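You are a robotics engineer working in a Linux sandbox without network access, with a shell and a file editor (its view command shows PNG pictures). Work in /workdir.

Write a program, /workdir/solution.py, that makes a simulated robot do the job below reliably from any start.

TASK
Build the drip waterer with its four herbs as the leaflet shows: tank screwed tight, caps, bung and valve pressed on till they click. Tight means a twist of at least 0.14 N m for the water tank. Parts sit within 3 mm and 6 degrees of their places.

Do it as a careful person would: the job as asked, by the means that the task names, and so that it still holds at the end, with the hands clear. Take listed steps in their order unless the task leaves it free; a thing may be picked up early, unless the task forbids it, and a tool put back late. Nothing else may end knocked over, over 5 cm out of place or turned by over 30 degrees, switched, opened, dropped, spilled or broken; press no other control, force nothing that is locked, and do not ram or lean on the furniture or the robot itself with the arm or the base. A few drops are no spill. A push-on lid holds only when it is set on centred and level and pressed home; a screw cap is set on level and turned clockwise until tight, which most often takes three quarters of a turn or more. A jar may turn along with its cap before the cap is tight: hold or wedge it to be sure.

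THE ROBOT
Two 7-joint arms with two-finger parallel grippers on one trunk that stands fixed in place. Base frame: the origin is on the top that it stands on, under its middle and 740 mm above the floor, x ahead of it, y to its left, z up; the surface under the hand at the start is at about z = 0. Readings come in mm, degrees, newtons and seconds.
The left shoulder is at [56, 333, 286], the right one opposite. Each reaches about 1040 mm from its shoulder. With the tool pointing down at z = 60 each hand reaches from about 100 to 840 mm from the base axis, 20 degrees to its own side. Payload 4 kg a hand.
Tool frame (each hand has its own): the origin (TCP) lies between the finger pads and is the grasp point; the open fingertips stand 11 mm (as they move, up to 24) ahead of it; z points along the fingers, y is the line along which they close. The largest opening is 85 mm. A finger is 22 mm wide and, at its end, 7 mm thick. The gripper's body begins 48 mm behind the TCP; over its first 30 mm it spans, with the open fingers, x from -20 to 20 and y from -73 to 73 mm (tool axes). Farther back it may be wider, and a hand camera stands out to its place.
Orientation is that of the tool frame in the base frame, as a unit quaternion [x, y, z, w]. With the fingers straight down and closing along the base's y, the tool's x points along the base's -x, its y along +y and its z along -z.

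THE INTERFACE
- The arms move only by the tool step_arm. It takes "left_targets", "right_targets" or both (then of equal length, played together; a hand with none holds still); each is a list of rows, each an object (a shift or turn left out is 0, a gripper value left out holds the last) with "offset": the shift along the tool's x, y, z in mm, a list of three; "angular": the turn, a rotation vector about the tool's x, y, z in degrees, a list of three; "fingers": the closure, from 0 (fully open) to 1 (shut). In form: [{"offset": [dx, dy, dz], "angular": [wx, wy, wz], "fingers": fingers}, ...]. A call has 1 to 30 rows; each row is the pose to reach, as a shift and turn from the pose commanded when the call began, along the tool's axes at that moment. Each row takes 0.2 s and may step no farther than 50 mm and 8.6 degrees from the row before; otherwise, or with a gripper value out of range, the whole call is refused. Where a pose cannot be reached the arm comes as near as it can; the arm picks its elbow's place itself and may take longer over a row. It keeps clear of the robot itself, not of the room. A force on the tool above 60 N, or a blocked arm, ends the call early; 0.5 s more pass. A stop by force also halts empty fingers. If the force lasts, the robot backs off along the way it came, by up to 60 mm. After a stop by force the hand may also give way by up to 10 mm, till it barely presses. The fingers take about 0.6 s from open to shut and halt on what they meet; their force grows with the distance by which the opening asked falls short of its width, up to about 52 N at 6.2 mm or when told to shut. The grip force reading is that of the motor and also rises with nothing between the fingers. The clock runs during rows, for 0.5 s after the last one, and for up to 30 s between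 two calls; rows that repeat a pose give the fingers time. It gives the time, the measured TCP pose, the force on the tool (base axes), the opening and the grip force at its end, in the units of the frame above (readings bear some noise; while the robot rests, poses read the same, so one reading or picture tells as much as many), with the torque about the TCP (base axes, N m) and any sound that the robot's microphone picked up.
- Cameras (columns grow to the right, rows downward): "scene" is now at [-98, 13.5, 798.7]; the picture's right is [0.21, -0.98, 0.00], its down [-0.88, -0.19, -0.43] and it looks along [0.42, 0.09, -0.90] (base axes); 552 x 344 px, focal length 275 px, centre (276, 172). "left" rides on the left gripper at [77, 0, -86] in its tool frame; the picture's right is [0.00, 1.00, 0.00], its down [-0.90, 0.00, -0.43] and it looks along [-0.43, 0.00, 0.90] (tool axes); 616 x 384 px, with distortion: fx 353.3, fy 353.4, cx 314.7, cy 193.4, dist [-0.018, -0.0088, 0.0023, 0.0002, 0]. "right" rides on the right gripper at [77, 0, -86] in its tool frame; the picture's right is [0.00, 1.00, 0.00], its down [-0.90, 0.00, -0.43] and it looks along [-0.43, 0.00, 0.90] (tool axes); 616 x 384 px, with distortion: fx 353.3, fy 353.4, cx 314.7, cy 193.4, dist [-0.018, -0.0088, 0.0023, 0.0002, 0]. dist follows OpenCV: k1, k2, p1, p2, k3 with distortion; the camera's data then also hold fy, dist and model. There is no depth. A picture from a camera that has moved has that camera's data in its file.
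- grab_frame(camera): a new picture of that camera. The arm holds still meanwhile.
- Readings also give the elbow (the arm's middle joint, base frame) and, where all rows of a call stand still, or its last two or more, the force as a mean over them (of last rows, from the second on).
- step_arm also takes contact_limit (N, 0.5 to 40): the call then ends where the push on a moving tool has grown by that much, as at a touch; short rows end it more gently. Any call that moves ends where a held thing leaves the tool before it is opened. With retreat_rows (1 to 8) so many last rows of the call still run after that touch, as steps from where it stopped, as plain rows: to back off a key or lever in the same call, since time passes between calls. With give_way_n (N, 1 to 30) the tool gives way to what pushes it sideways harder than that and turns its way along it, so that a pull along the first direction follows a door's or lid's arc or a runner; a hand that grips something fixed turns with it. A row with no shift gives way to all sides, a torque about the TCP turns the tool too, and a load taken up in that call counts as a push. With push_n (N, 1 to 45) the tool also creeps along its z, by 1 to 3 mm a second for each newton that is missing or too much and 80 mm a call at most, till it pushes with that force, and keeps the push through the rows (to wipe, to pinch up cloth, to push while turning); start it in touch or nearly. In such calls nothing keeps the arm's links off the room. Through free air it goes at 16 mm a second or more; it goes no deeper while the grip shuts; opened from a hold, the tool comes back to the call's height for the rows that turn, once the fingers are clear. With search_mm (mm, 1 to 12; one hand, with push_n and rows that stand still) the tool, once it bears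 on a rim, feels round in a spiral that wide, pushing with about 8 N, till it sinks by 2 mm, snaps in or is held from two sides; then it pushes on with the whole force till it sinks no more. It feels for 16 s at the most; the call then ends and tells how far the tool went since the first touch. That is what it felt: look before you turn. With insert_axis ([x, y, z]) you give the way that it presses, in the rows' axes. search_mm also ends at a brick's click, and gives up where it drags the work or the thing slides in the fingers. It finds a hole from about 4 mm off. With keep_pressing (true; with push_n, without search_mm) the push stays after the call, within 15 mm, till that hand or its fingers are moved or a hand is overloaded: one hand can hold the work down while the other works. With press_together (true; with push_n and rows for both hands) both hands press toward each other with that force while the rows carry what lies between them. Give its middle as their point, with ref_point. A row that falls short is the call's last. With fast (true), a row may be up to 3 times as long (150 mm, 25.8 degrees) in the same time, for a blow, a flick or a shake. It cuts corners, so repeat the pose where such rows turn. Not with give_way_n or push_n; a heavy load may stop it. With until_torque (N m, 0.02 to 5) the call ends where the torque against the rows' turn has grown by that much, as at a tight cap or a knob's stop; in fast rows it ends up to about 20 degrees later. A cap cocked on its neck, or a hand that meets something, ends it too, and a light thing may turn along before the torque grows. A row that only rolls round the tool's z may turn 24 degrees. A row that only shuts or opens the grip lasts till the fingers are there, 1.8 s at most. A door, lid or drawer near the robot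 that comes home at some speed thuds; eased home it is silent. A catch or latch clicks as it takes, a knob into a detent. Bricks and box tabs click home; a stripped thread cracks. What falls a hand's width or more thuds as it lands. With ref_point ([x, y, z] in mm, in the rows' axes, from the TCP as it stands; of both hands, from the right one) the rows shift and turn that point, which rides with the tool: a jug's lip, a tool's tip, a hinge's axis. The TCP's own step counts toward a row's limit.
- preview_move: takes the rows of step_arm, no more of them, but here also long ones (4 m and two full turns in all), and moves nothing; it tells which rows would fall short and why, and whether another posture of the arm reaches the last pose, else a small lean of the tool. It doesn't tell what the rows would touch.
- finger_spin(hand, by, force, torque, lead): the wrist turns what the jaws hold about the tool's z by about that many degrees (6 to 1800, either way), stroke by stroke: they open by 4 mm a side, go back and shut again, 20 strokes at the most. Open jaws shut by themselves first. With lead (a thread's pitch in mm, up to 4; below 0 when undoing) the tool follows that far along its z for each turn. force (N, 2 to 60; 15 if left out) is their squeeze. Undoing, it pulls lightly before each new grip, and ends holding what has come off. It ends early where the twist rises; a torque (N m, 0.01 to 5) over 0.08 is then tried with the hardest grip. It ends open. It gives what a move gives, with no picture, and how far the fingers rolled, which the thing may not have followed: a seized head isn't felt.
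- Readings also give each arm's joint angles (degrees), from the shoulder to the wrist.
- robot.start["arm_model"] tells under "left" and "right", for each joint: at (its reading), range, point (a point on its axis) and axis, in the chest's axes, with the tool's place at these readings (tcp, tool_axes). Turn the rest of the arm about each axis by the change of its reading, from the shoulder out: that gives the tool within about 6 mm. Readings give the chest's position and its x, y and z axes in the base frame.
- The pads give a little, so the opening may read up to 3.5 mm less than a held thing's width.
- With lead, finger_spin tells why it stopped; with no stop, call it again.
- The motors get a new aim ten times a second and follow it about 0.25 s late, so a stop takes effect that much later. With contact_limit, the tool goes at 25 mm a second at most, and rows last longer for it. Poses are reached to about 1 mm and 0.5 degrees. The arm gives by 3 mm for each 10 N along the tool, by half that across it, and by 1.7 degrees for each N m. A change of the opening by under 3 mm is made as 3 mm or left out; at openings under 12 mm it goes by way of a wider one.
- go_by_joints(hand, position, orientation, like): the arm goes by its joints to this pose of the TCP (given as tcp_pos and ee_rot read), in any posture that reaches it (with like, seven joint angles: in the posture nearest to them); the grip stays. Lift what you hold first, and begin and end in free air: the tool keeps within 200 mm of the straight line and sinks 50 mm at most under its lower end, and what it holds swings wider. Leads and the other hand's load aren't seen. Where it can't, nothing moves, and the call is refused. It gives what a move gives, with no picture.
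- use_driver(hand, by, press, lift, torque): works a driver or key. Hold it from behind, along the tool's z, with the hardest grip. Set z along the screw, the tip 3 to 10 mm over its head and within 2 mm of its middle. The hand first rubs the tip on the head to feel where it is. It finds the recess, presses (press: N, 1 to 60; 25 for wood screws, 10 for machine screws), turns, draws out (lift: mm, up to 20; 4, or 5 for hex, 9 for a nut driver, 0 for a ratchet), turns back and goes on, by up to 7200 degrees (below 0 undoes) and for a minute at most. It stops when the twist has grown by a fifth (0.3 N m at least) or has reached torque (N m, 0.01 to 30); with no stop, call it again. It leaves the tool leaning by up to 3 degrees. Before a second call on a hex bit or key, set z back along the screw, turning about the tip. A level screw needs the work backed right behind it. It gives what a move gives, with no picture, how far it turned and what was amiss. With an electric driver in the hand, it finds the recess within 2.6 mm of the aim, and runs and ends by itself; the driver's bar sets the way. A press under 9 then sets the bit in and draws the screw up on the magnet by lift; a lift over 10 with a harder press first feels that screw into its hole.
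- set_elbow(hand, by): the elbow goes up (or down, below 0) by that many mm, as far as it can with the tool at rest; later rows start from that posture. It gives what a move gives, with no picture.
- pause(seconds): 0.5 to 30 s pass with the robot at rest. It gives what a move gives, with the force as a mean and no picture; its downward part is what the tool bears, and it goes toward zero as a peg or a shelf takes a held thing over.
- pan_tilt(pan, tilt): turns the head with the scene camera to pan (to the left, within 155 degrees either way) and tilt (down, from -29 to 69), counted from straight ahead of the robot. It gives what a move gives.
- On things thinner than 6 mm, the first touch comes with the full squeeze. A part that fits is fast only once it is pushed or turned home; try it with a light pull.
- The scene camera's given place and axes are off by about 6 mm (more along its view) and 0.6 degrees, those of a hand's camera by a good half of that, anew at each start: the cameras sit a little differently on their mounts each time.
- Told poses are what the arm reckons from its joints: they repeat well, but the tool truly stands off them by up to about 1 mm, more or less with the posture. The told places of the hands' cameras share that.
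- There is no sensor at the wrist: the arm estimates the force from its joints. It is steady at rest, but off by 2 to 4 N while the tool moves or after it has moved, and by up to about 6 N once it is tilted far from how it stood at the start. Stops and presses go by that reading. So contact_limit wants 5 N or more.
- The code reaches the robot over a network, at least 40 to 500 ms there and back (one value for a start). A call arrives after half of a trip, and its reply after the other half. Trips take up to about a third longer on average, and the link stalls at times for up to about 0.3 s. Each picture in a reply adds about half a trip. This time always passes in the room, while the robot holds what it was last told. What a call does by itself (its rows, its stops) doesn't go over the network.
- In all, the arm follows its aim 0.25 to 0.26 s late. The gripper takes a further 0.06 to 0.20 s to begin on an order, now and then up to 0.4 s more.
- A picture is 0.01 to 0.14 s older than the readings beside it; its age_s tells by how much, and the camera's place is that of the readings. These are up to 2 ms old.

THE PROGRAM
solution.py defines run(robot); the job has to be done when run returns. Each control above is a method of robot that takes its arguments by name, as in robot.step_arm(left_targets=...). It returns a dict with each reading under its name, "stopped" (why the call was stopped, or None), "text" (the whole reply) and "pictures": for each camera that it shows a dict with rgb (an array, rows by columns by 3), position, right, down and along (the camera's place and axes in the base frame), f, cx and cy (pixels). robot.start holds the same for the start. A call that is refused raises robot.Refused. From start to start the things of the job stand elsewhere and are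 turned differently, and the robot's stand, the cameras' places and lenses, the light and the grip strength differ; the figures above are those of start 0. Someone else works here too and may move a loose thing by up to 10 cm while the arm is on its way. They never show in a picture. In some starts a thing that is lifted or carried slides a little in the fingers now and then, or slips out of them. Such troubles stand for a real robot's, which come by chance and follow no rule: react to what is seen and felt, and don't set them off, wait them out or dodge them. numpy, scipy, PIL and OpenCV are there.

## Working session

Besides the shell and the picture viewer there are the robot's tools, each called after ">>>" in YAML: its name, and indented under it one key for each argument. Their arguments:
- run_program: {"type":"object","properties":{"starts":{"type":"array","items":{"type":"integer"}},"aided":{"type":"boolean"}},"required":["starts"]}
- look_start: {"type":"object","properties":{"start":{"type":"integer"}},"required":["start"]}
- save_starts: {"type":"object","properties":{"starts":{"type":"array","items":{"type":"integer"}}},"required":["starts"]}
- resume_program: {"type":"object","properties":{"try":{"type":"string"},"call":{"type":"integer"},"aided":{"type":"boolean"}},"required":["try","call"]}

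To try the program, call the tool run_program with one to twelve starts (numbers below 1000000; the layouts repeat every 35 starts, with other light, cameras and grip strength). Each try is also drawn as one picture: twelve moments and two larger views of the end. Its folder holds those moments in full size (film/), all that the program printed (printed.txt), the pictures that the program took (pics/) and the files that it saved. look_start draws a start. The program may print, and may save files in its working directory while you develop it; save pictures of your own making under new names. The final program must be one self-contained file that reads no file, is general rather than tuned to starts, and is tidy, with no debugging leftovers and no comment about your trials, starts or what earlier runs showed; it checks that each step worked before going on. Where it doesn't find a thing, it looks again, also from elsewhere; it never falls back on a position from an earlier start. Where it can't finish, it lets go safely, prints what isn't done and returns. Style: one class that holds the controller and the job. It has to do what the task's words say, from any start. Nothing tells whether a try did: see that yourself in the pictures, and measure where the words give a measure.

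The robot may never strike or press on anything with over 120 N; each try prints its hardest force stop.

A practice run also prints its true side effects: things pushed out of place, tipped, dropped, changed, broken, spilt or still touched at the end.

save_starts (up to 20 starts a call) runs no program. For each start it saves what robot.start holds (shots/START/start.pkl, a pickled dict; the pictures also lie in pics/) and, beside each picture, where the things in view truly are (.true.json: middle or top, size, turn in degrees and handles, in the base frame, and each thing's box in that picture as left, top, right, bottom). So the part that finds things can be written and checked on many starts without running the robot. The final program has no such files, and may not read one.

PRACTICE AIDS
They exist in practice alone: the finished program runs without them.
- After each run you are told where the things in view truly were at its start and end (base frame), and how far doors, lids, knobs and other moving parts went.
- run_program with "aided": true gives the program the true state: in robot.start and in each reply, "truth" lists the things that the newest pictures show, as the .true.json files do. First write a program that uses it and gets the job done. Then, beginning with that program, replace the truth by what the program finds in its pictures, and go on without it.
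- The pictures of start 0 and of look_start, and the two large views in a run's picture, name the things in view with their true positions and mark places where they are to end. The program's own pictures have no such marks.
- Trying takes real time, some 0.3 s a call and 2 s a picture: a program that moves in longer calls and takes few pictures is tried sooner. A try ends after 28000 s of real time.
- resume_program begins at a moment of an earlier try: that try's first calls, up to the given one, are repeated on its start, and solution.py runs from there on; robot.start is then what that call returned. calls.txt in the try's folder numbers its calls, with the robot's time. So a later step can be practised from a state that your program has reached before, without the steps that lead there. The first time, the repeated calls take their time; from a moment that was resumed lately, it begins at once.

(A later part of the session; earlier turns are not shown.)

```bash
cd /workdir && cat src/h_job.py
```

```text
    # --------------------------------------------------------------------- fetching

    def choose(self, things, goal, seated):
        """The cheapest pair of an arm and one of the parts for a move to the goal, with its cost; or None."""
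        pairs = []
        for thing, arm in itertools.product(things, sorted(self.arms.values(), key=self.handover)):
            extra = self.handover(arm) + 8 * max(0, thing.misses[arm.hand] - 1)
            extra += 200 * (seated and any(arm.hand in amiss for amiss in self.amiss))
            if thing.misses[arm.hand] < PATIENCE and all(cost > extra + 15 for cost, _, _ in pairs):
                ways = self.plan(arm, thing, goal, seated)
                if ways:
                    pairs.append((ways.cost.min() + extra + 30 * (1 - thing.quality), arm, thing))
        return min(pairs, key=lambda pair: pair[0], default=None)

    def room_at(self, places, thing):
        """How much room a hand would have round a part at these places on the bench."""
        bench = self.one("bench")
        above = gaps(places[:, None] + 200 * UP, np.zeros(1), self.solids(without=[thing], now=False)).min(1)
        beside = gaps(places[:, None] + 30 * UP, np.zeros(1), self.solids(without=[thing, bench], now=False)).min(1)
        inside = apply(inverse(bench.pose), places)[:, :2]
        return np.min([above - 60, beside, np.minimum(inside - BAY[0], BAY[1] - inside).min(1)], axis=0)

    def clearings(self, thing, goal, tilts):
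        """Yields poses with these tilts at roomy places for a part on its way to the goal, the handiest first."""
        cells = self.bay_cells(25)
        scores = np.minimum(self.room_at(cells, thing), 90) - cdist(cells, [goal[:3, 3], thing.pose[:3, 3]]).sum(1) / 20
        for _ in range(12):
            place = cells[np.argmax(scores)]
            scores[np.linalg.norm(cells - place, axis=1) < 90] = -np.inf
            for tilt in tilts:
                for heading in range(0, 360 if tilt else 1, 90):
                    yield resting(thing.kind, tilt, heading, *place[:2])

    def onward(self, thing, pose, goal):
        """What it would cost to bring a part from this pose to the goal, if need be by standing it up."""
        start, misses = thing.pose, thing.misses
        thing.pose, thing.misses = pose, dict.fromkeys(HANDS, 0)
        way, extra = self.choose([thing], goal, True), 0
        if not way and pose[2, 2] < 0.9 and 0 in SHAPES[thing.kind].lays:
            upright = resting(thing.kind, 0, 0, *middle(thing.kind, pose)[:2])
            way, extra = self.choose([thing], upright, False), 60 + self.onward(thing, upright, goal)
        thing.pose, thing.misses = start, misses
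        return way[0] + extra if way else 1000

    def grippable(self, thing):
        return any(thing.misses[arm.hand] < PATIENCE and self.plan(arm, thing, thing.pose, False)
                   for arm in self.arms.values())

    def relay(self, thing, goal=None):
        """Moves or turns a part on the bench, such that it can then go to the goal; tells if there is a way."""
        plans, toward = [], thing.pose if goal is None else goal
        for pose in self.clearings(thing, toward, SHAPES[thing.kind].lays) if self.grippable(thing) else []:
            there = self.choose([thing], pose, False)
            if there:
                plans.append((there[0] + (0 if goal is None else self.onward(thing, pose, goal)), there[1], pose))
            costs = sorted(plan[0] for plan in plans if plan[0] < 1000)
            if len(costs) > 7 or (costs and costs[0] < 70 + 10 * len(costs)):
                break
        if plans:
            _, arm, pose = min(plans, key=lambda plan: plan[0])
            if self.pick(arm, thing, pose, False):
                self.put_down(toward, pose)
        return bool(plans)

    def make_room(self, thing):
        """Frees a part that can't be gripped, by a push or by moving a neighbour; tells if there is a way."""
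        def apart(other):
            return np.linalg.norm((middle(other.kind, other.pose) - middle(thing.kind, thing.pose))[:2])

        neighbours = sorted((other for other in self.strays() if 0 < apart(other) < 110), key=apart)
        return ((not thing.parent and self.nudge(thing)) or any(self.relay(other) for other in neighbours)
                or any(self.nudge(other) for other in neighbours))

    def shoves(self, thing, way):
        """Poses of the shut hand, with its tips on the bench, from which it can push a part along a way."""
        hand, centre = self.hand_balls(0), middle(thing.kind, thing.pose) * [1, 1, 0]
        tools = np.array([turn(z=a) @ turn(y=tilt) @ pointing(yaw, 0) for a, tilt in [(0, 0)] + list(
            itertools.product(range(0, 360, 45), (20, 38, 55))) for yaw in range(0, 360, 90)])
        tips = apply(tools, grid([-PAD_HALF, PAD_HALF], [-7, 7], [fingertip(0)]))
        tools[:, :3, 3] = centre - tips.mean(1) * [1, 1, 0] + (1.5 - tips[..., 2:].min(1)) * UP
        tools = np.vstack([shift(*aside * np.cross(UP, unit(way))) @ tools for aside in (0, 6, -6, 12, -12)])
        body = gather([(thing.pose, piece) for piece in SHAPES[thing.kind].pieces])
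        behind = np.arange(len(tools))
        while len(behind):
            tools[behind, :3, 3] -= 2.5 * unit(way)
            behind = behind[self.hand_gaps(tools[behind], hand, body).min(1) < 3]
        bites = [self.hand_gaps(shift(*depth * unit(way)) @ tools, hand, body).min(1) for depth in (10, 14, 18)]
        tools = tools[np.min(bites, axis=0) < -3.4]
        for move in (0 * way, 0.3 * way, 0.6 * way, way, way + 50 * UP):
            solids = self.solids(without=[thing] + self.strays() * bool(move.any()), now=False)
            tools = tools[self.hand_gaps(shift(*move) @ tools, hand, solids).min(1) > 1] if len(tools) else tools
        return tools

    def nudge(self, thing):
        """Pushes a part that can't be gripped a little way toward more room; tells if there is a way."""
        ways, hand = np.vstack([length * unit(circle(1, 0, 24)) for length in (60, 30)]), self.hand_balls(0)
        centre, (inner, radii) = middle(thing.kind, thing.pose), balls(SHAPES[thing.kind].pieces)
        passed = apply(thing.pose, inner) + np.linspace(0, ways, 5).reshape(-1, 1, 3)
        fixtures = self.solids(without=[thing, self.one("bench")] + self.strays(), now=False)
        free = gaps(passed, radii, fixtures).min(1).reshape(5, -1)
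        whim = 30 * self.amiss.count("won't budge")
        scores = self.room_at(centre * [1, 1, 0] + 1.5 * ways, thing) + (10 + whim) * self.random.random(len(ways))
        for way in ways[[k for k in np.argsort(-scores) if free[1:, k].min() > min(free[0, k], 3) - 1.5][:24]]:
            tools = self.shoves(thing, way)
            for arm in sorted(self.arms.values(), key=self.handover) if len(tools) else []:
                solids = self.solids(arm, now=False)
                found = self.options(arm, withdrawn(tools, HOVER), tools, (hand, hand), solids)
                if found:
                    last, good = self.follow(arm, found.joints, shift(*way) @ tools[found.index], 6)
                    found.cost += (angle(tools[:, :3, 2], -UP) / 4 + whim * self.random.random(len(tools)))[found.index]
                    found.cost[~good | (self.arm_gaps(arm, last, solids) < 12)] = np.inf
                if found and np.isfinite(found.cost.min()):
                    self.engage(arm)
                    self.set_fingers(arm, 0)
                    best = self.reach(arm, found)
                    if best is not None:
                        self.shove(arm, thing, tools[found.index[best]], way)
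                        return True
        return False

    def shove(self, arm, thing, start, way):
        """Comes down behind a part, pushes it along, and looks where it has got to."""
        hover, was = self.tool(arm), middle(thing.kind, thing.pose)
        self.glide(arm, withdrawn(start, 25), pace=20)
        if not self.glide(arm, start, pace=5, contact_limit=6)["stopped"] or self.tool(arm)[2, 3] < start[2, 3] + 2:
            self.glide(arm, shift(*way + UP) @ self.tool(arm), pace=5, contact_limit=10)
            thing.pose = shift(*0.8 * (self.tool(arm) - start)[:3, 3] * [1, 1, 0]) @ thing.pose
        self.glide(arm, shift(*-5 * unit(way)) @ self.tool(arm), withdrawn(self.tool(arm), 40), hover, pace=15)
        self.renew(thing)
        self.inspect(thing)
        if np.linalg.norm(middle(thing.kind, thing.pose) - was) < 12:
            self.amiss.append("won't budge")

    def fetch(self, kind, goal):
        """Gets a part of this kind into a hand, held such that it can go to the goal."""
        for _ in range(12):
            places = {} if self.loose(kind) else {kind: goal[:3, 3]}
            places, self.lost = {**places, **{thing.kind: thing.pose[:3, 3] for thing in self.lost}}, []
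            for wanted, place in places.items():
                if self.missing(wanted):
                    self.search(wanted, place * [1, 1, 0])
            things = [thing for thing in self.loose(kind) if thing.parent or thing.perched] or self.loose(kind)
            if not things:
                raise LookupError(f"no {kind} was found")
            best = self.choose(things, goal, True)
            thing = best[2] if best else things[self.random.integers(len(things))]
            if (not best or (kind == "cap" and thing.pose[2, 2] < 0.9)) and not (thing.inspected or thing.parent):
                self.inspect(thing)
            elif best:
                if self.pick(best[1], thing, goal, True):
                    return
            elif not self.relay(thing, goal) and not self.make_room(thing):
                self.renew(thing)
                raise RuntimeError(f"the {kind} is out of reach")
        raise RuntimeError(f"no {kind} could be picked up")

    # ---------------------------------------------------------------------- fitting

    def push(self, arm, force, move=np.zeros(6), **extra):
        """Presses straight down, while the tool makes a move that is given in the base's axes."""
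        axes = self.tool(arm)[:3, :3]
        rows = [{"offset": list(share * move[:3] @ axes), "angular": list(share * move[3:] @ axes)}
                for share in (0.25, 0.5, 0.75, 1, 1, 1)]
        return self.command("step_arm", **{arm.hand + "_targets": rows}, push_n=force, insert_axis=list(-axes[2]),
                            **extra)

    def locate(self, view, thing):
        """Measures a piece of the waterer anew, by what bears it if it is hidden; None if it isn't where it was.

        The cross and what it bears can rock on the post; that tilt is in the pose given, but isn't kept.
        """
        frame, rock = shift(*middle(thing.kind, thing.pose)), {"base": 0, "cross": 1.2}.get(thing.kind, 0.4)
        if thing.kind != "post":
            fit = self.fit(view, thing, [2, 2, 0.7, rock, rock, 0.7 * SHAPES[thing.kind].square], frame, reach=4)
            if fit.support > SEEN:
                self.update(thing, frame @ twist(fit.change * [1, 1, 0, 0, 0, 1]) @ inverse(frame) @ thing.pose)
                return fit.pose
        seen = self.locate(view, thing.parent) if thing.parent else None
        return None if seen is None else seen @ inverse(thing.parent.pose) @ thing.pose

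    def insert(self, step, parent, spin):
        """Lowers the held part into its seat; tells what was amiss, if anything."""
        arm, thing = self.held.arm, self.held.thing
        firm = step.parent != "cross" or step.fixing == "screw"

        def left():
            return thing.pose[2, 3] - (parent.pose @ step.seat)[2, 3]

        for attempt, aside in enumerate((0, 0, 2.5, -2.5)):
            view = self.picture(arm)
            if self.measure_held(view) and SHAPES[thing.kind].size < 30 and "has slid" not in self.amiss:
                return "has slid"
            seen = self.locate(view, parent)
            if seen is None and "finds no seat" not in self.amiss:
                return "finds no seat"
            end = (parent.pose if seen is None else seen) @ step.seat @ spin @ inverse(self.held.grip)
            end = shift(*aside * np.cross(UP, end[:3, 1])) @ end
            self.glide(arm, shift(z=step.depth + 4) @ end, pace=10)
            self.glide(arm, shift(z=step.drop - 1.5) @ end, pace=3, contact_limit=6)
            self.note(f"left {left():.1f}")
            if firm and left() > 1.5:
                self.push(arm, 12, **({"search_mm": 3} if attempt and left() > step.entry + 1 else {}))
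                self.note(f"pushed, left {left():.1f}")
            if left() < step.entry:
                return None
            self.glide(arm, shift(z=step.depth + 20) @ end, pace=4)
        return "doesn't go in"

    def press(self, arm, thing, forces):
        """Pushes harder and harder, tipping along with the seat, till a snap has been heard; then eases off."""
        move = self.tipping(thing.kind, thing.pose)
        self.push(arm, 12, move)
        for force in forces:
            if "snap" not in self.heard:
                self.push(arm, force)
                self.note(f"pressed {force}")
        self.push(arm, 6, -move)
        self.note("eased")

    def press_on_top(self, arm, thing):
        """Presses a part home with the shut fingertips."""
        tool, top = self.tool(arm), apply(thing.pose, UP[None] * SHAPES[thing.kind].points.max(0))[0]
        low = np.clip(-5 * tool[2, 0], -1, 1) * PAD_HALF
        end = shift(*top - apply(tool, np.array([[low, 0, fingertip(0)]]))[0]) @ tool
        self.glide(arm, shift(z=12) @ end, pace=10, opening=0)
        self.glide(arm, shift(z=-6) @ end, pace=3, contact_limit=6)
        self.press(arm, thing, (25, 35, 45, 45))
        self.glide(arm, shift(z=15) @ end, tool, pace=10)

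    def press_crosswise(self, arm, thing):
        """Grips a part from its other two sides, which sets it upright if it has cocked, and presses it."""
        ways = self.plan(arm, thing, thing.pose, True, now=True)
        if ways:
            ways.cost += 100 * np.abs((thing.pose @ ways.spins @ ways.grips)[:, :3, 1] @ self.tool(arm)[:3, 1])
            self.set_fingers(arm, 85)
        best = self.reach(arm, ways)
        if best is not None:
            self.locate(self.picture(arm), thing.parent)
            end = shift(z=2) @ thing.pose @ ways.spins[best] @ ways.grips[best]
            self.glide(arm, shift(z=30) @ end, pace=15, opening=ways.opening[best])
            if not self.glide(arm, end, pace=5, contact_limit=8)["stopped"]:
                self.set_fingers(arm, ways.widths[best] - SHAPES[thing.kind].squeeze)
                self.press(arm, thing, (20, 27, 34, 40, 45))
            self.let_go(arm, ways.opening[best], 60)

    def screw(self, arm):
        """Turns the held part; tells whether it has got tight.  If it jams at once, it is undone again."""
        self.held, width, rolled, tight = None, self.held.width, 0, False
        while not tight and rolled < 3600:
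            reply = self.command("finger_spin", hand=arm.hand, by=900, force=20, torque=TIGHT, lead=PITCH)
            rolled, tight = rolled + max(reply["fingers rolled"], 30), "torque asked" in (reply["stopped"] or "")
        self.note(f"spun {rolled}")
        if tight and rolled < 270:
            self.command("finger_spin", hand=arm.hand, by=-rolled - 90, force=20, lead=-PITCH)
        elif tight:
            self.square_up(arm, width)
        return tight and rolled >= 270

    def square_up(self, arm, width):
        """Turns the cross, by the tight tank between the fingers, to the middle of its play on the post."""
        view, base, cross = self.picture(arm), self.one("base"), self.one("cross")
        self.locate(view, base)
        self.locate(view, cross)
        askew = np.clip((untwist(inverse(base.pose) @ cross.pose)[5] + 45) % 90 - 45, -2.5, 2.5)
        self.note(f"askew {askew:.1f}")
        if abs(askew) > 0.7:
            self.set_fingers(arm, width - SHAPES["tank"].squeeze)
            self.glide(arm, self.tool(arm) @ turn(z=askew))
            self.update(cross, cross.pose @ turn(z=-askew))

    def sits(self, arm, thing):
        """Tells whether a part shows in its seat, from here or else from two more places."""
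        view, tools = self.picture(arm), []
        for _ in range(3):
            if view:
                fit = self.fit(view, thing, [1.5, 1.5, 3, 1.5, 1.5, 0.5 * SHAPES[thing.kind].square], reach=5)
                if fit.support > SEEN:
                    return True
                tools.append(self.tool(view.arm))
            view = self.look_at(middle(thing.kind, thing.pose), (220, 280), avoid=tools)
        return False

    def install(self, step):
        """Carries out one step of the leaflet."""
        parent = self.one(step.parent)
        goal = shift(z=step.drop) @ parent.pose @ step.seat
        if not self.held:
            self.fetch(step.kind, goal)
        arm, thing = self.held.arm, self.held.thing
        there, fast, amiss, self.heard = (np.eye(4), self.held.width + 15), not step.fixing, None, ""
        try:
            there = self.carry(goal, step.depth - step.drop + 20, parent)
            amiss = self.insert(step, parent, there[0]) if there else f"can't get there in the {arm.hand} hand"
            if not amiss and step.fixing == "press":
                self.press(arm, thing, (20, 27, 34, 40, 45))
            elif not amiss and step.fixing == "screw":
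                fast = self.screw(arm)
        except RuntimeError:
            if self.held or np.linalg.norm((thing.pose - goal)[:2, 3]) > 30:
                raise
            self.things.append(thing)  # it has left the fingers over its seat, and may have got there
            self.fumbled = None
        if amiss:
            self.amiss.append(amiss)
            if amiss != "finds no seat":
                self.put_down(goal)
            if amiss == "finds no seat" or self.amiss.count("doesn't go in") == 2:
                self.find_again(arm)
            raise RuntimeError(f"the {thing.kind} {amiss}")
        thing.pose, thing.parent, thing.state = parent.pose @ step.seat @ there[0], parent, "seated"
        self.let_go(arm, there[1], 60)
        if not self.sits(arm, thing):
            self.forget(thing)
            if step.fixing:
                self.find_again(arm)
            raise RuntimeError(f"the {thing.kind} isn't in its seat")
        if step.fixing == "press":
            for _ in range(2):
                if "snap" not in self.heard:
                    self.press_on_top(arm, thing)
                    self.press_crosswise(arm, thing)
            fast = "snap" in self.heard
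        if not fast:
            self.renew(thing)
            raise RuntimeError(f"the {thing.kind} isn't fast in its seat")

    def find_again(self, arm):
        """Finds the waterer, as far as it is built, after it may have been moved."""
        base, built = self.one("base"), self.of_state("seated")
        self.glide(arm, shift(z=60) @ self.tool(arm))
        SHAPES["waterer"] = shape([moved(piece, inverse(base.pose) @ thing.pose)
                                   for thing in [base] + built for piece in SHAPES[thing.kind].pieces])
        self.update(base, self.find_fixture("waterer", base.pose, (540, 620), 130, 45, [base] + built).pose)
        tools = []
        for spread, reach in (([8, 8, 0, 0, 0, 3], 10), ([2, 2, 0, 0, 0, 0.7], 4)):
            view = self.look_at(base.pose[:3, 3] + 25 * UP, (320, 400, 480), avoid=tools)
            if view:
                tools.append(self.tool(view.arm))
                fit = self.fit(view, base, spread, reach=reach)
                if fit.support > SEEN:
                    self.update(base, fit.pose)

    def back_off(self):
        """Takes the hand away from where a part slipped out; one that was drawn from a hole may be back in it."""
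        arm, thing, (pose, parent) = self.fumbled.arm, self.fumbled.thing, self.fumbled.origin
        self.fumbled = None
        self.glide(arm, withdrawn(self.tool(arm), 60), contact_limit=10)
        self.set_fingers(arm, 85)
        if parent:
            thing = self.add(thing.kind, pose, "loose")
            thing.parent = parent
            if not self.sits(arm, thing):
                self.forget(thing)

    def achieve(self, step):
        """Tries a step till it is done."""
        self.amiss = []
        for _ in range(8):
            try:
                if self.fumbled:
                    self.back_off()
                return self.install(step)
            except RuntimeError as trouble:
                print(f"Trying again, as {trouble}.")
        raise RuntimeError(f"the {step.kind} couldn't be fitted")

    def finish(self):
        """Puts down what is still held and takes both hands away."""
        if self.held:
            self.put_down(self.held.thing.pose)
        for arm in self.arms.values():
            if not arm.parked:
                self.park(arm)

    def work(self, steps):
        steps = list(steps)
        try:
            if not self.things:
                self.survey()
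            while steps:
                self.achieve(steps[0])
                del steps[0]
        except (RuntimeError, LookupError, self.robot.Refused) as trouble:
            print(f"Stopped, as {trouble}. Not fitted: {', '.join(step.kind for step in steps)}.")
        try:
            self.finish()
        except (RuntimeError, self.robot.Refused) as trouble:
            print(f"The hands aren't put away, as {trouble}.")
        return not steps


def run(robot):
    Builder(robot).work(STEPS)
```

```bash
cd /workdir && cat src/a_geom.py src/b_kit.py
```

```text
"""Builds the drip waterer in the order of its leaflet.

The head camera finds the bench; the hand cameras find every part by its colour and
measure it by fitting its outline.  Each part is then picked, measured again in the
fingers, set into its seat and checked.  Units: mm, degrees, newtons; poses are 4 x 4.
"""
import itertools
from types import SimpleNamespace as Record

import cv2
import numpy as np
from scipy.sparse.csgraph import dijkstra
from scipy.spatial.distance import cdist
from scipy.spatial.transform import Rotation

HANDS = ("right", "left")
UP = np.array([0.0, 0.0, 1.0])


# ---------------------------------------------------------------------------- geometry

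def shift(x=0.0, y=0.0, z=0.0):
    pose = np.eye(4)
    pose[:3, 3] = x, y, z
    return pose


def twist(step):
    """The pose of a shift followed by a rotation vector."""
    pose = shift(*step[:3])
    pose[:3, :3] = cv2.Rodrigues(np.radians(step[3:6]))[0]
    return pose


def turn(x=0.0, y=0.0, z=0.0):
    return twist([0.0, 0.0, 0.0, x, y, z])


def untwist(pose):
    return np.r_[pose[:3, 3], Rotation.from_matrix(pose[:3, :3]).as_rotvec(degrees=True)]


def inverse(pose):
    return np.linalg.inv(pose)


def apply(pose, points):
    return points @ np.swapaxes(pose[..., :3, :3], -1, -2) + pose[..., None, :3, 3]


def unit(vectors):
    return vectors / (np.linalg.norm(vectors, axis=-1, keepdims=True) + 1e-9)


def angle(a, b):
    return np.degrees(np.arccos(np.clip((unit(a) * unit(b)).sum(-1), -1, 1)))


def pointing(yaw, tilt):
    """A tool that points down; a positive tilt brings its camera to the low side."""
    return turn(z=yaw) @ turn(y=180.0 - tilt)


def grid(*axes):
    return np.stack(np.meshgrid(*axes, indexing="ij"), -1).reshape(-1, len(axes))


def join(records):
    """One record of arrays from several; None if there are none."""
    records = [vars(record) for record in records if record]
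    return Record(**{key: np.concatenate([r[key] for r in records]) for key in records[0]}) if records else None


def circle(radius, z, sides):
    """A polygon whose sides touch the circle; with four sides, a square."""
    angles = (np.arange(sides) + 0.5) * 2 * np.pi / sides
    corner = radius / np.cos(np.pi / sides)
    return np.c_[corner * np.cos(angles), corner * np.sin(angles), np.full(sides, z)]


def box(low, high, colour=None, at=np.eye(4)):
    low, high = np.array(low, float), np.array(high, float)
    return Record(colour=colour, points=apply(at, grid(*zip(low, high))), rounding=0.0,
                  frame=at @ shift(*(low + high) / 2), half=np.abs(high - low) / 2)


def lathe(profile, colour=None, at=np.eye(4), sides=32):
    """A convex turned piece from its (height, radius) profile."""
    heights, radii = np.array(profile, float).T
    points = np.vstack([circle(radius, z, sides) for z, radius in profile])
    return Record(colour=colour, points=apply(at, points), rounding=radii.max(),
                  frame=at @ shift(z=(heights[0] + heights[-1]) / 2),
                  half=np.array([radii.max(), radii.max(), np.ptp(heights) / 2]))


def moved(piece, pose):
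    return Record(**{**vars(piece), "points": apply(pose, piece.points), "frame": pose @ piece.frame})


def rim(radius, z, colour, at=np.eye(4), sides=24, hole=False):
    """An edge on a level face, which shows more of the colour than the hole or ground beside it."""
    points = apply(at, circle(radius, z, sides))[::-1 if hole else 1]
    return Record(colour=colour, start=points, end=np.roll(points, -1, 0), normal=at[:3, 2])


def gather(placed):
    """Packs (pose, piece) pairs into arrays for distance and sight tests."""
    return Record(into=inverse(np.array([pose @ piece.frame for pose, piece in placed])),
                  half=np.array([piece.half for _, piece in placed]),
                  rounding=np.array([piece.rounding for _, piece in placed]))


def gaps(centres, radii, solids):
    """For each set of balls (first axis) and each solid, the room between them."""
    into = solids.into[:, :3].astype(np.float32)
    flat = centres.reshape(-1, 3).astype(np.float32)
    core = (solids.half - solids.rounding[:, None] * [1, 1, 0]).astype(np.float32)
    x, y, z = (np.maximum(np.abs(flat @ into[:, k, :3].T + into[:, k, 3]) - core[:, k], 0) for k in range(3))
    side = np.maximum(np.sqrt(x * x + y * y) - solids.rounding.astype(np.float32), 0)
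    apart = np.sqrt(side * side + z * z).reshape(len(centres), len(radii), len(into))
    return (apart - radii[:, None].astype(np.float32)).min(1)


def hidden(eye, points, solids, pad=0.0):
    """Which points lie behind or inside a solid, seen from the eye."""
    start = apply(solids.into, eye[None])
    way = apply(solids.into, points) - start + 1e-9
    half = solids.half[:, None] + pad
    a, b = (-half - start) / way, (half - start) / way
    enter, leave = np.minimum(a, b).max(2), np.maximum(a, b).min(2)
    crossed = (enter < leave) & (enter < 1) & (enter > 0)
    along = -(start[..., :2] * way[..., :2]).sum(2) / (way[..., :2] ** 2).sum(2)
    nearest = start[..., :2] + np.clip(along, enter, np.minimum(leave, 1))[..., None] * way[..., :2]
    radius = np.where(solids.rounding > 0, solids.rounding + pad, np.inf)[:, None]
    return (crossed & (np.linalg.norm(nearest, axis=2) < radius)).any(0)


def balls(pieces, largest=60.0):
    """Balls that fill the pieces, as centres and radii."""
    centres, radii = [], []
    for piece in pieces:
        radius = min(piece.half.min(), largest)
        axes = [np.linspace(-room, room, int(np.ceil(room / radius - 0.1)) + 1) for room in piece.half - radius]
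        inner = grid(*axes)
        if piece.rounding:
            out = np.linalg.norm(inner[:, :2], axis=1, keepdims=True) + 1e-9
            inner[:, :2] *= np.minimum(1, (piece.rounding - radius) / out)
        centres.append(apply(piece.frame, inner))
        radii.append(np.full(len(inner), radius + 0.25 * max(radius - 4, 0) * (not piece.rounding)))
    return np.vstack(centres), np.concatenate(radii)


def zyz(rotations):
    """Both sets of Euler angles of the rotations."""
    first = np.stack([np.arctan2(rotations[:, 1, 2], rotations[:, 0, 2]),
                      np.arccos(np.clip(rotations[:, 2, 2], -1, 1)),
                      np.arctan2(rotations[:, 2, 1], -rotations[:, 2, 0])], 1)
    return first, first * [1, -1, 1] + [np.pi, 0, np.pi]


# ------------------------------------------------------------------------ the gripper

CAMERA = shift(77, 0, -86) @ turn(y=-25.5) @ turn(z=90)
PAD_HALF = 11.0
HOVER = 95.0
PATIENCE = 4
SEEN = 0.55
PARKED = np.array([0.0, -15, 0, 50, 0, 60, 0])


def fingertip(opening):
    """How far the fingertips stand ahead of the TCP."""
    return -32.85 + np.sqrt(57.15 ** 2 - (opening / 2 - 5.3) ** 2)


def fingers(opening):
    tip, inner = fingertip(opening), opening / 2
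    return [box([-wide, side * (inner + near), tip - back], [wide, side * (inner + far), tip - front])
            for side in (1, -1)
            for wide, near, far, back, front in ((PAD_HALF, 0, 7, 38, 0), (8, 7, 14, 40, 6), (14, 2, 33, 54, 36))
            ] + [box([-19, side * (inner - 5), -60], [19, side * min(inner + 42, 73), tip - 48]) for side in (1, -1)]


def pad(side):
    """The pad of a fully open finger, with its rounded end."""
    piece = box([-11, side * 42.5, -27], [11, side * 49.3, 11], "black")
    piece.points = np.array([[x * mirror, side * y, z] for x, z in ((10.7, -27), (10.7, 7.5), (9.3, 9.9), (0, 10.7))
                             for mirror in (1, -1) for y in (42.5, 49.3)])
    return piece


HAND_BODY = [box([-20, -73, -100], [20, 73, -50]), lathe([(-170, 42), (-80, 42)]),
             lathe([(-330, 50), (-150, 50)]), box([30, -17, -118], [100, 17, -80]),
             box([-58, -17, -121], [-26, 17, -81]), box([30, -47, -169], [74, 47, -137])]


# ---------------------------------------------------------------------------- the kit

CORNERS = [shift(58 * x, 58 * y) for x, y in ((1, 1), (1, -1), (-1, -1), (-1, 1))]
DRAIN = shift(x=-78)
UNDERSIDE, LEANING = turn(x=180), turn(y=22)
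RACK_HOLES = [shift(-25, y) for y in (-75, -25, 25, 75)] + [shift(25, y) for y in (25, 75)]
POST_IN_RACK = shift(25, -50, 4)


def shape(pieces, rims=(), plain=0.0, count=0, rests=(0,), falls=(), lays=(0,), square=False, grasps=(), squeeze=9.0,
          reach=0.0, ledge=np.inf):
    """A kind of thing.

    plain: the radius of a featureless top, by which it is told from the underside;
    rests: the tilts at which it can lie; falls: further ones, once it has been dropped; lays: those at which it may
    be put down; grasps: the bands (lowest and highest place, width) by which it can be held, the first for fitting
    it; reach: the lowest height on it that the fingers may cover in its seat, up to ledge mm from its axis.
    """
    points = np.vstack([piece.points for piece in pieces])
    return Record(pieces=pieces, rims=list(rims), plain=plain, count=count, rests=rests, falls=falls, lays=lays,
                  square=square, grasps=grasps, squeeze=squeeze, reach=reach, ledge=ledge, points=points,
                  size=np.linalg.norm(np.ptp(points, axis=0)) / 2)


SHAPES = {
    "base": shape(
        [box([-103, -103, 0], [103, 103, 16], "plate"), box([-18, -18, 16], [18, 18, 44], "plate"),
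         lathe([(16, 11), (28.5, 11)], "plate", DRAIN)]
        + [lathe([(16, 26.5), (30.5, 26.5)], "plate", at) for at in CORNERS]
        + [box([97, -104, 10], [104, 104, 20.5], "plate", turn(z=a)) for a in (0, 90, 180, 270)],
        [rim(10.2, 44, "light", sides=4, hole=True), rim(17.85, 44, "light", sides=4),
         rim(5.9, 28.5, "light", DRAIN, 12, hole=True), rim(11.05, 28.5, "light", DRAIN, 12),
         rim(98.2, 20.5, "light", sides=4, hole=True)]
        + [rim(23.2, 30.5, "light", at, hole=True) for at in CORNERS]
        + [rim(26.5, 30.5, "light", at) for at in CORNERS], square=True),
    "cross": shape(
        [box([-18.8, -18.8, 0], [18.8, 18.8, 29.7], "green"), lathe([(30, 5.2), (42, 5.2)], "green")]
        + [lathe([(24, 6.3), (72, 6.3)], "green", turn(z=a) @ shift(z=19) @ turn(y=90)) for a in (45, 135, 225, 315)]
        + [lathe([(7.3, 11.5), (30.8, 11.5)], "green", at) for at in CORNERS]
        + [lathe([(30.8, 9), (35.7, 9)], "green", at) for at in CORNERS],
        [rim(5.7, 35.7, "light", at, 12, hole=True) for at in CORNERS],
        count=1, square=True, grasps=[(20, 30, 38.4)], reach=22),
    "tank": shape(
        [lathe([(0, 29.5), (17.5, 29.5)], "green"), lathe([(17.5, 29), (100, 29.5)], "clear")],
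        [rim(29.5, 100, "clear"), rim(26.3, 100, "clear", hole=True)],
        count=1, rests=(90, 0), lays=(0, 90), grasps=[(45, 100, 59), (18, 50, 59)], squeeze=6, reach=40),
    "lid": shape(
        [lathe([(6, 29.5), (16, 29.5), (18, 11)], "green"), lathe([(0, 22.5), (6, 22.5)], "green"),
         lathe([(16, 10.7), (30, 10.7)], "green")],
        [rim(4.8, 30, "light", sides=12, hole=True)],
        count=1, falls=(180, 143), lays=(0, 60), grasps=[(18, 30, 21.4), (6, 16, 59)], squeeze=7, reach=19),
    "herb": shape(
        [lathe([(46, 21), (47, 21)], "soil"), lathe([(38.5, 25), (46, 25)], "clay"),
         lathe([(0, 18), (38.5, 22.5)], "clay"), lathe([(47, 14), (70, 14), (83, 5)], "soil")],
        [rim(21.5, 46, "clay", hole=True)],
        count=4, rests=(0, 81), lays=(0, 81), grasps=[(38.5, 46, 50)], squeeze=4, reach=18),
    "strainer": shape(
        [lathe([(16, 29.5), (31, 29.5)], "white"), lathe([(0, 25), (2, 26.5), (16, 26.5)], "white")],
        [rim(23.5, 31, "light", hole=True)],
        count=1, falls=(180, 90), lays=(0, 90), grasps=[(16, 31, 59)], squeeze=5, reach=19),
    "cap": shape(
        [lathe([(0, 12.3), (18.6, 12.3), (20, 11.5)], "red")],
        [rim(11.5, 20, "any"), rim(12.3, 0, "any", UNDERSIDE), rim(9.5, 0, "light", UNDERSIDE, hole=True)],
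        plain=11.5, count=4, rests=(0, 90, 180), lays=(0, 90), grasps=[(0, 20, 25)]),
    "bung": shape(
        [lathe([(10.3, 11.65), (23.8, 11.65), (25, 11)], "yellow"), lathe([(0, 3.6), (2, 4.8), (10.3, 4.8)], "yellow")],
        [rim(11, 25, "any"), rim(11.65, -10.3, "any", UNDERSIDE), rim(3.9, 0, "any", UNDERSIDE, 12)],
        plain=11, count=1, rests=(0, 54, 90, 180), lays=(90,), grasps=[(10, 25, 24.2)], reach=11.5),
    "valve": shape(
        [lathe([(10.3, 8.7), (24, 8.7), (25, 7.8)], "blue"), lathe([(0, 3), (2.4, 4), (10.3, 4)], "blue")],
        [rim(7.8, 25, "any"), rim(8.7, -10.3, "any", UNDERSIDE), rim(3.3, 0, "any", UNDERSIDE, 12)],
        plain=7.8, count=1, rests=(90, 0, 180), lays=(90,), grasps=[(10, 25, 18), (19, 37, 18)],
        reach=11.5, ledge=7.5),
    "dripper": shape(
        [lathe([(42.2, 7.3), (52, 7.3)], "black"), lathe([(0.2, 1.4), (10.8, 4.8), (42.2, 4.8)], "black")],
        [rim(6.8, 52, "any")],
        count=4, rests=(86,), lays=(86,), grasps=[(42, 52, 14.6), (14, 32, 9.6), (2, 18, 9.6)], squeeze=6, reach=28),
    "post": shape(
        [lathe([(0, 8.4), (2, 10), (148, 10), (150, 8.4)], "metal", sides=4)], [rim(8.4, 150, "any", sides=4)],
        count=1, rests=(90,), lays=(90,), square=True, grasps=[(115, 150, 20), (55, 95, 20)], reach=90),
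    "rack": shape(
        [lathe([(26, 5.5), (27, 5.5)], "hole", at, 12) for at in RACK_HOLES] + [box([-50, -100, 0], [50, 100, 26])],
        [rim(5.5, 26, "light", at, 12, hole=True) for at in RACK_HOLES]),
    "leaflet": shape(
        [box([-2, -213, 0], [14, 213, 318], at=LEANING), box([60, -213, 0], [150, 213, 150]),
         box([-14, -213, 0], [2, 213, 305], at=shift(x=192) @ turn(y=-14))]),
    "bench": shape(
        [box([-800, -20, -100], [20, 2500, -2]), box([10, -100, -100], [200, 2500, 1500]),
         box([-1500, -200, -100], [200, -10, 1500]), box([-560, 1025, 0], [-285, 2500, 85]),
         box([-560, 1095, 0], [-285, 2500, 170]), box([-285, 1105, 0], [0, 2500, 320]),
         box([-600, -20, 1150], [20, 2500, 1500])]),
    "open hand": shape(
        [pad(side) for side in (1, -1)]
        + [box([-wide, side * near, -60], [wide, side * far, front]) for side in (1, -1)
           for wide, near, far, front in ((8, 49, 58, 4), (19, 37, 73, -24))]),
    "low things": shape([box([-830, 0, 0], [0, 2500, 170])]),
    "tall things": shape([box([-270, 330, 0], [0, 2500, 320])]),
}
RACK_ON_BENCH, LEAFLET_ON_BENCH = shift(-298, 329), shift(-222, 612)
BAY = np.array([[-790, 10], [-10, 1090]])
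MAST = [lathe([(0, 54), (100, 54)]), box([-125, -36, 95], [68, 36, 135]),
        lathe([(0, 26), (660, 26)], at=shift(-20, 0, 100) @ turn(y=-7))]
HEAD_ROOM = [box([-170, -60, 130], [40, 60, 620]), box([-260, -130, 620], [30, 130, 1100])]


TIGHT, PITCH = 0.28, 2.0


def step(kind, parent, seat, depth, entry, fixing=None, drop=0.0):
    """A step of the leaflet.  seat: the part's place on its parent; depth: how far it goes in; entry: the way
    that is left when it is surely in; drop: how far it slides by itself, as the fingers can't follow."""
    return Record(kind=kind, parent=parent, seat=seat, depth=depth, entry=entry, fixing=fixing, drop=drop)


STEPS = ([step("bung", "base", DRAIN @ shift(z=18.5), 10, 7.5, "press")]
         + [step("herb", "base", at @ shift(z=16), 14.5, 10) for at in CORNERS]
         + [step("post", "base", shift(z=16), 28, 23), step("cross", "post", shift(z=132), 18, 13)]
         + [step("dripper", "cross", at @ shift(z=-6.3), 42, 26, drop=12) for at in CORNERS]
         + [step("cap", "cross", at @ shift(z=30.8), 15, 5, "press") for at in CORNERS]
         + [step("tank", "cross", shift(z=30), 12, 10, "screw"), step("strainer", "tank", shift(z=82.5), 17.5, 11),
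            step("lid", "strainer", shift(z=24), 7, 3.5), step("valve", "lid", shift(z=20.5), 10, 7.5, "press")])


def hold(kind, grasp, lean, floors):
    """The tool's pose on a part at which the pads cover most of a grasp's band, and that share.

    floors: the planes (normal, level, extent), in the part's frame, that the fingers have to stay above.
    """
    form, (low, high, width) = SHAPES[kind], grasp
    tip = fingertip(width)
    places = grid(np.arange(-24.0, 25), np.arange(low - 25, high + 25))
    tools = np.tile(pointing(0, lean), (len(places), 1, 1))
    tools[:, [0, 2], 3] = places
    into = inverse(tools)
    band = apply(into, grid([0], [0], np.linspace(low, high, 15)))
    share = ((np.abs(band[..., 0]) < PAD_HALF - 0.5) & (np.abs(band[..., 2] - tip + 18) < 17.5)).mean(1)
    share *= apply(into, form.points[::4])[..., 2].min(1) > -42
    tools, band, share = (values[share >= min(share.max(), 0.3)] for values in (tools, band, share))
    edge = np.linspace(-PAD_HALF, PAD_HALF, 12)
    pads = apply(tools, grid(edge, [-width / 2 - 4, width / 2 + 4], tip - np.arange(0, 24, 3)))
    for normal, level, extent in floors:
        share *= np.all((pads @ normal >= level) | (np.abs(pads[..., 0]) > extent), 1)
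    best = np.argmax(share - 0.004 * np.linalg.norm(band.mean(1) - [0, 0, tip - 14], axis=1))
    return tools[best], share[best]


def spun(kind, pose, lean, roll=0):
    """The poses, the same but for a turn about the part's axis, from which it can be held with this lean
    and with the jaws' line this far off level."""
    poses = pose @ np.array([turn(z=spin) for spin in range(0, 360, 90 if SHAPES[kind].square else 15)])
    tools = poses @ pointing(0, lean)
    return poses[(np.abs(np.abs(tools[:, 2, 1]) - np.sin(np.radians(roll))) < 0.12) & (tools[:, 2, 2] < 0.1)]


def withdrawn(tools, way, slant=True):
    """The tool poses, drawn back halfway between straight up and along the fingers, or else straight up."""
    tools = tools.copy()
    tools[..., :3, 3] += way * unit(UP - slant * tools[..., :3, 2])
    return tools


def lowest(kind, pose):
    return apply(pose, SHAPES[kind].points)[:, 2].min()


def above_ground(kind, pose):
    """The floor, for hold, on which a part at this pose rests."""
    return pose[2, :3], max(lowest(kind, pose), 0) + 2.0 - pose[2, 3], np.inf
```

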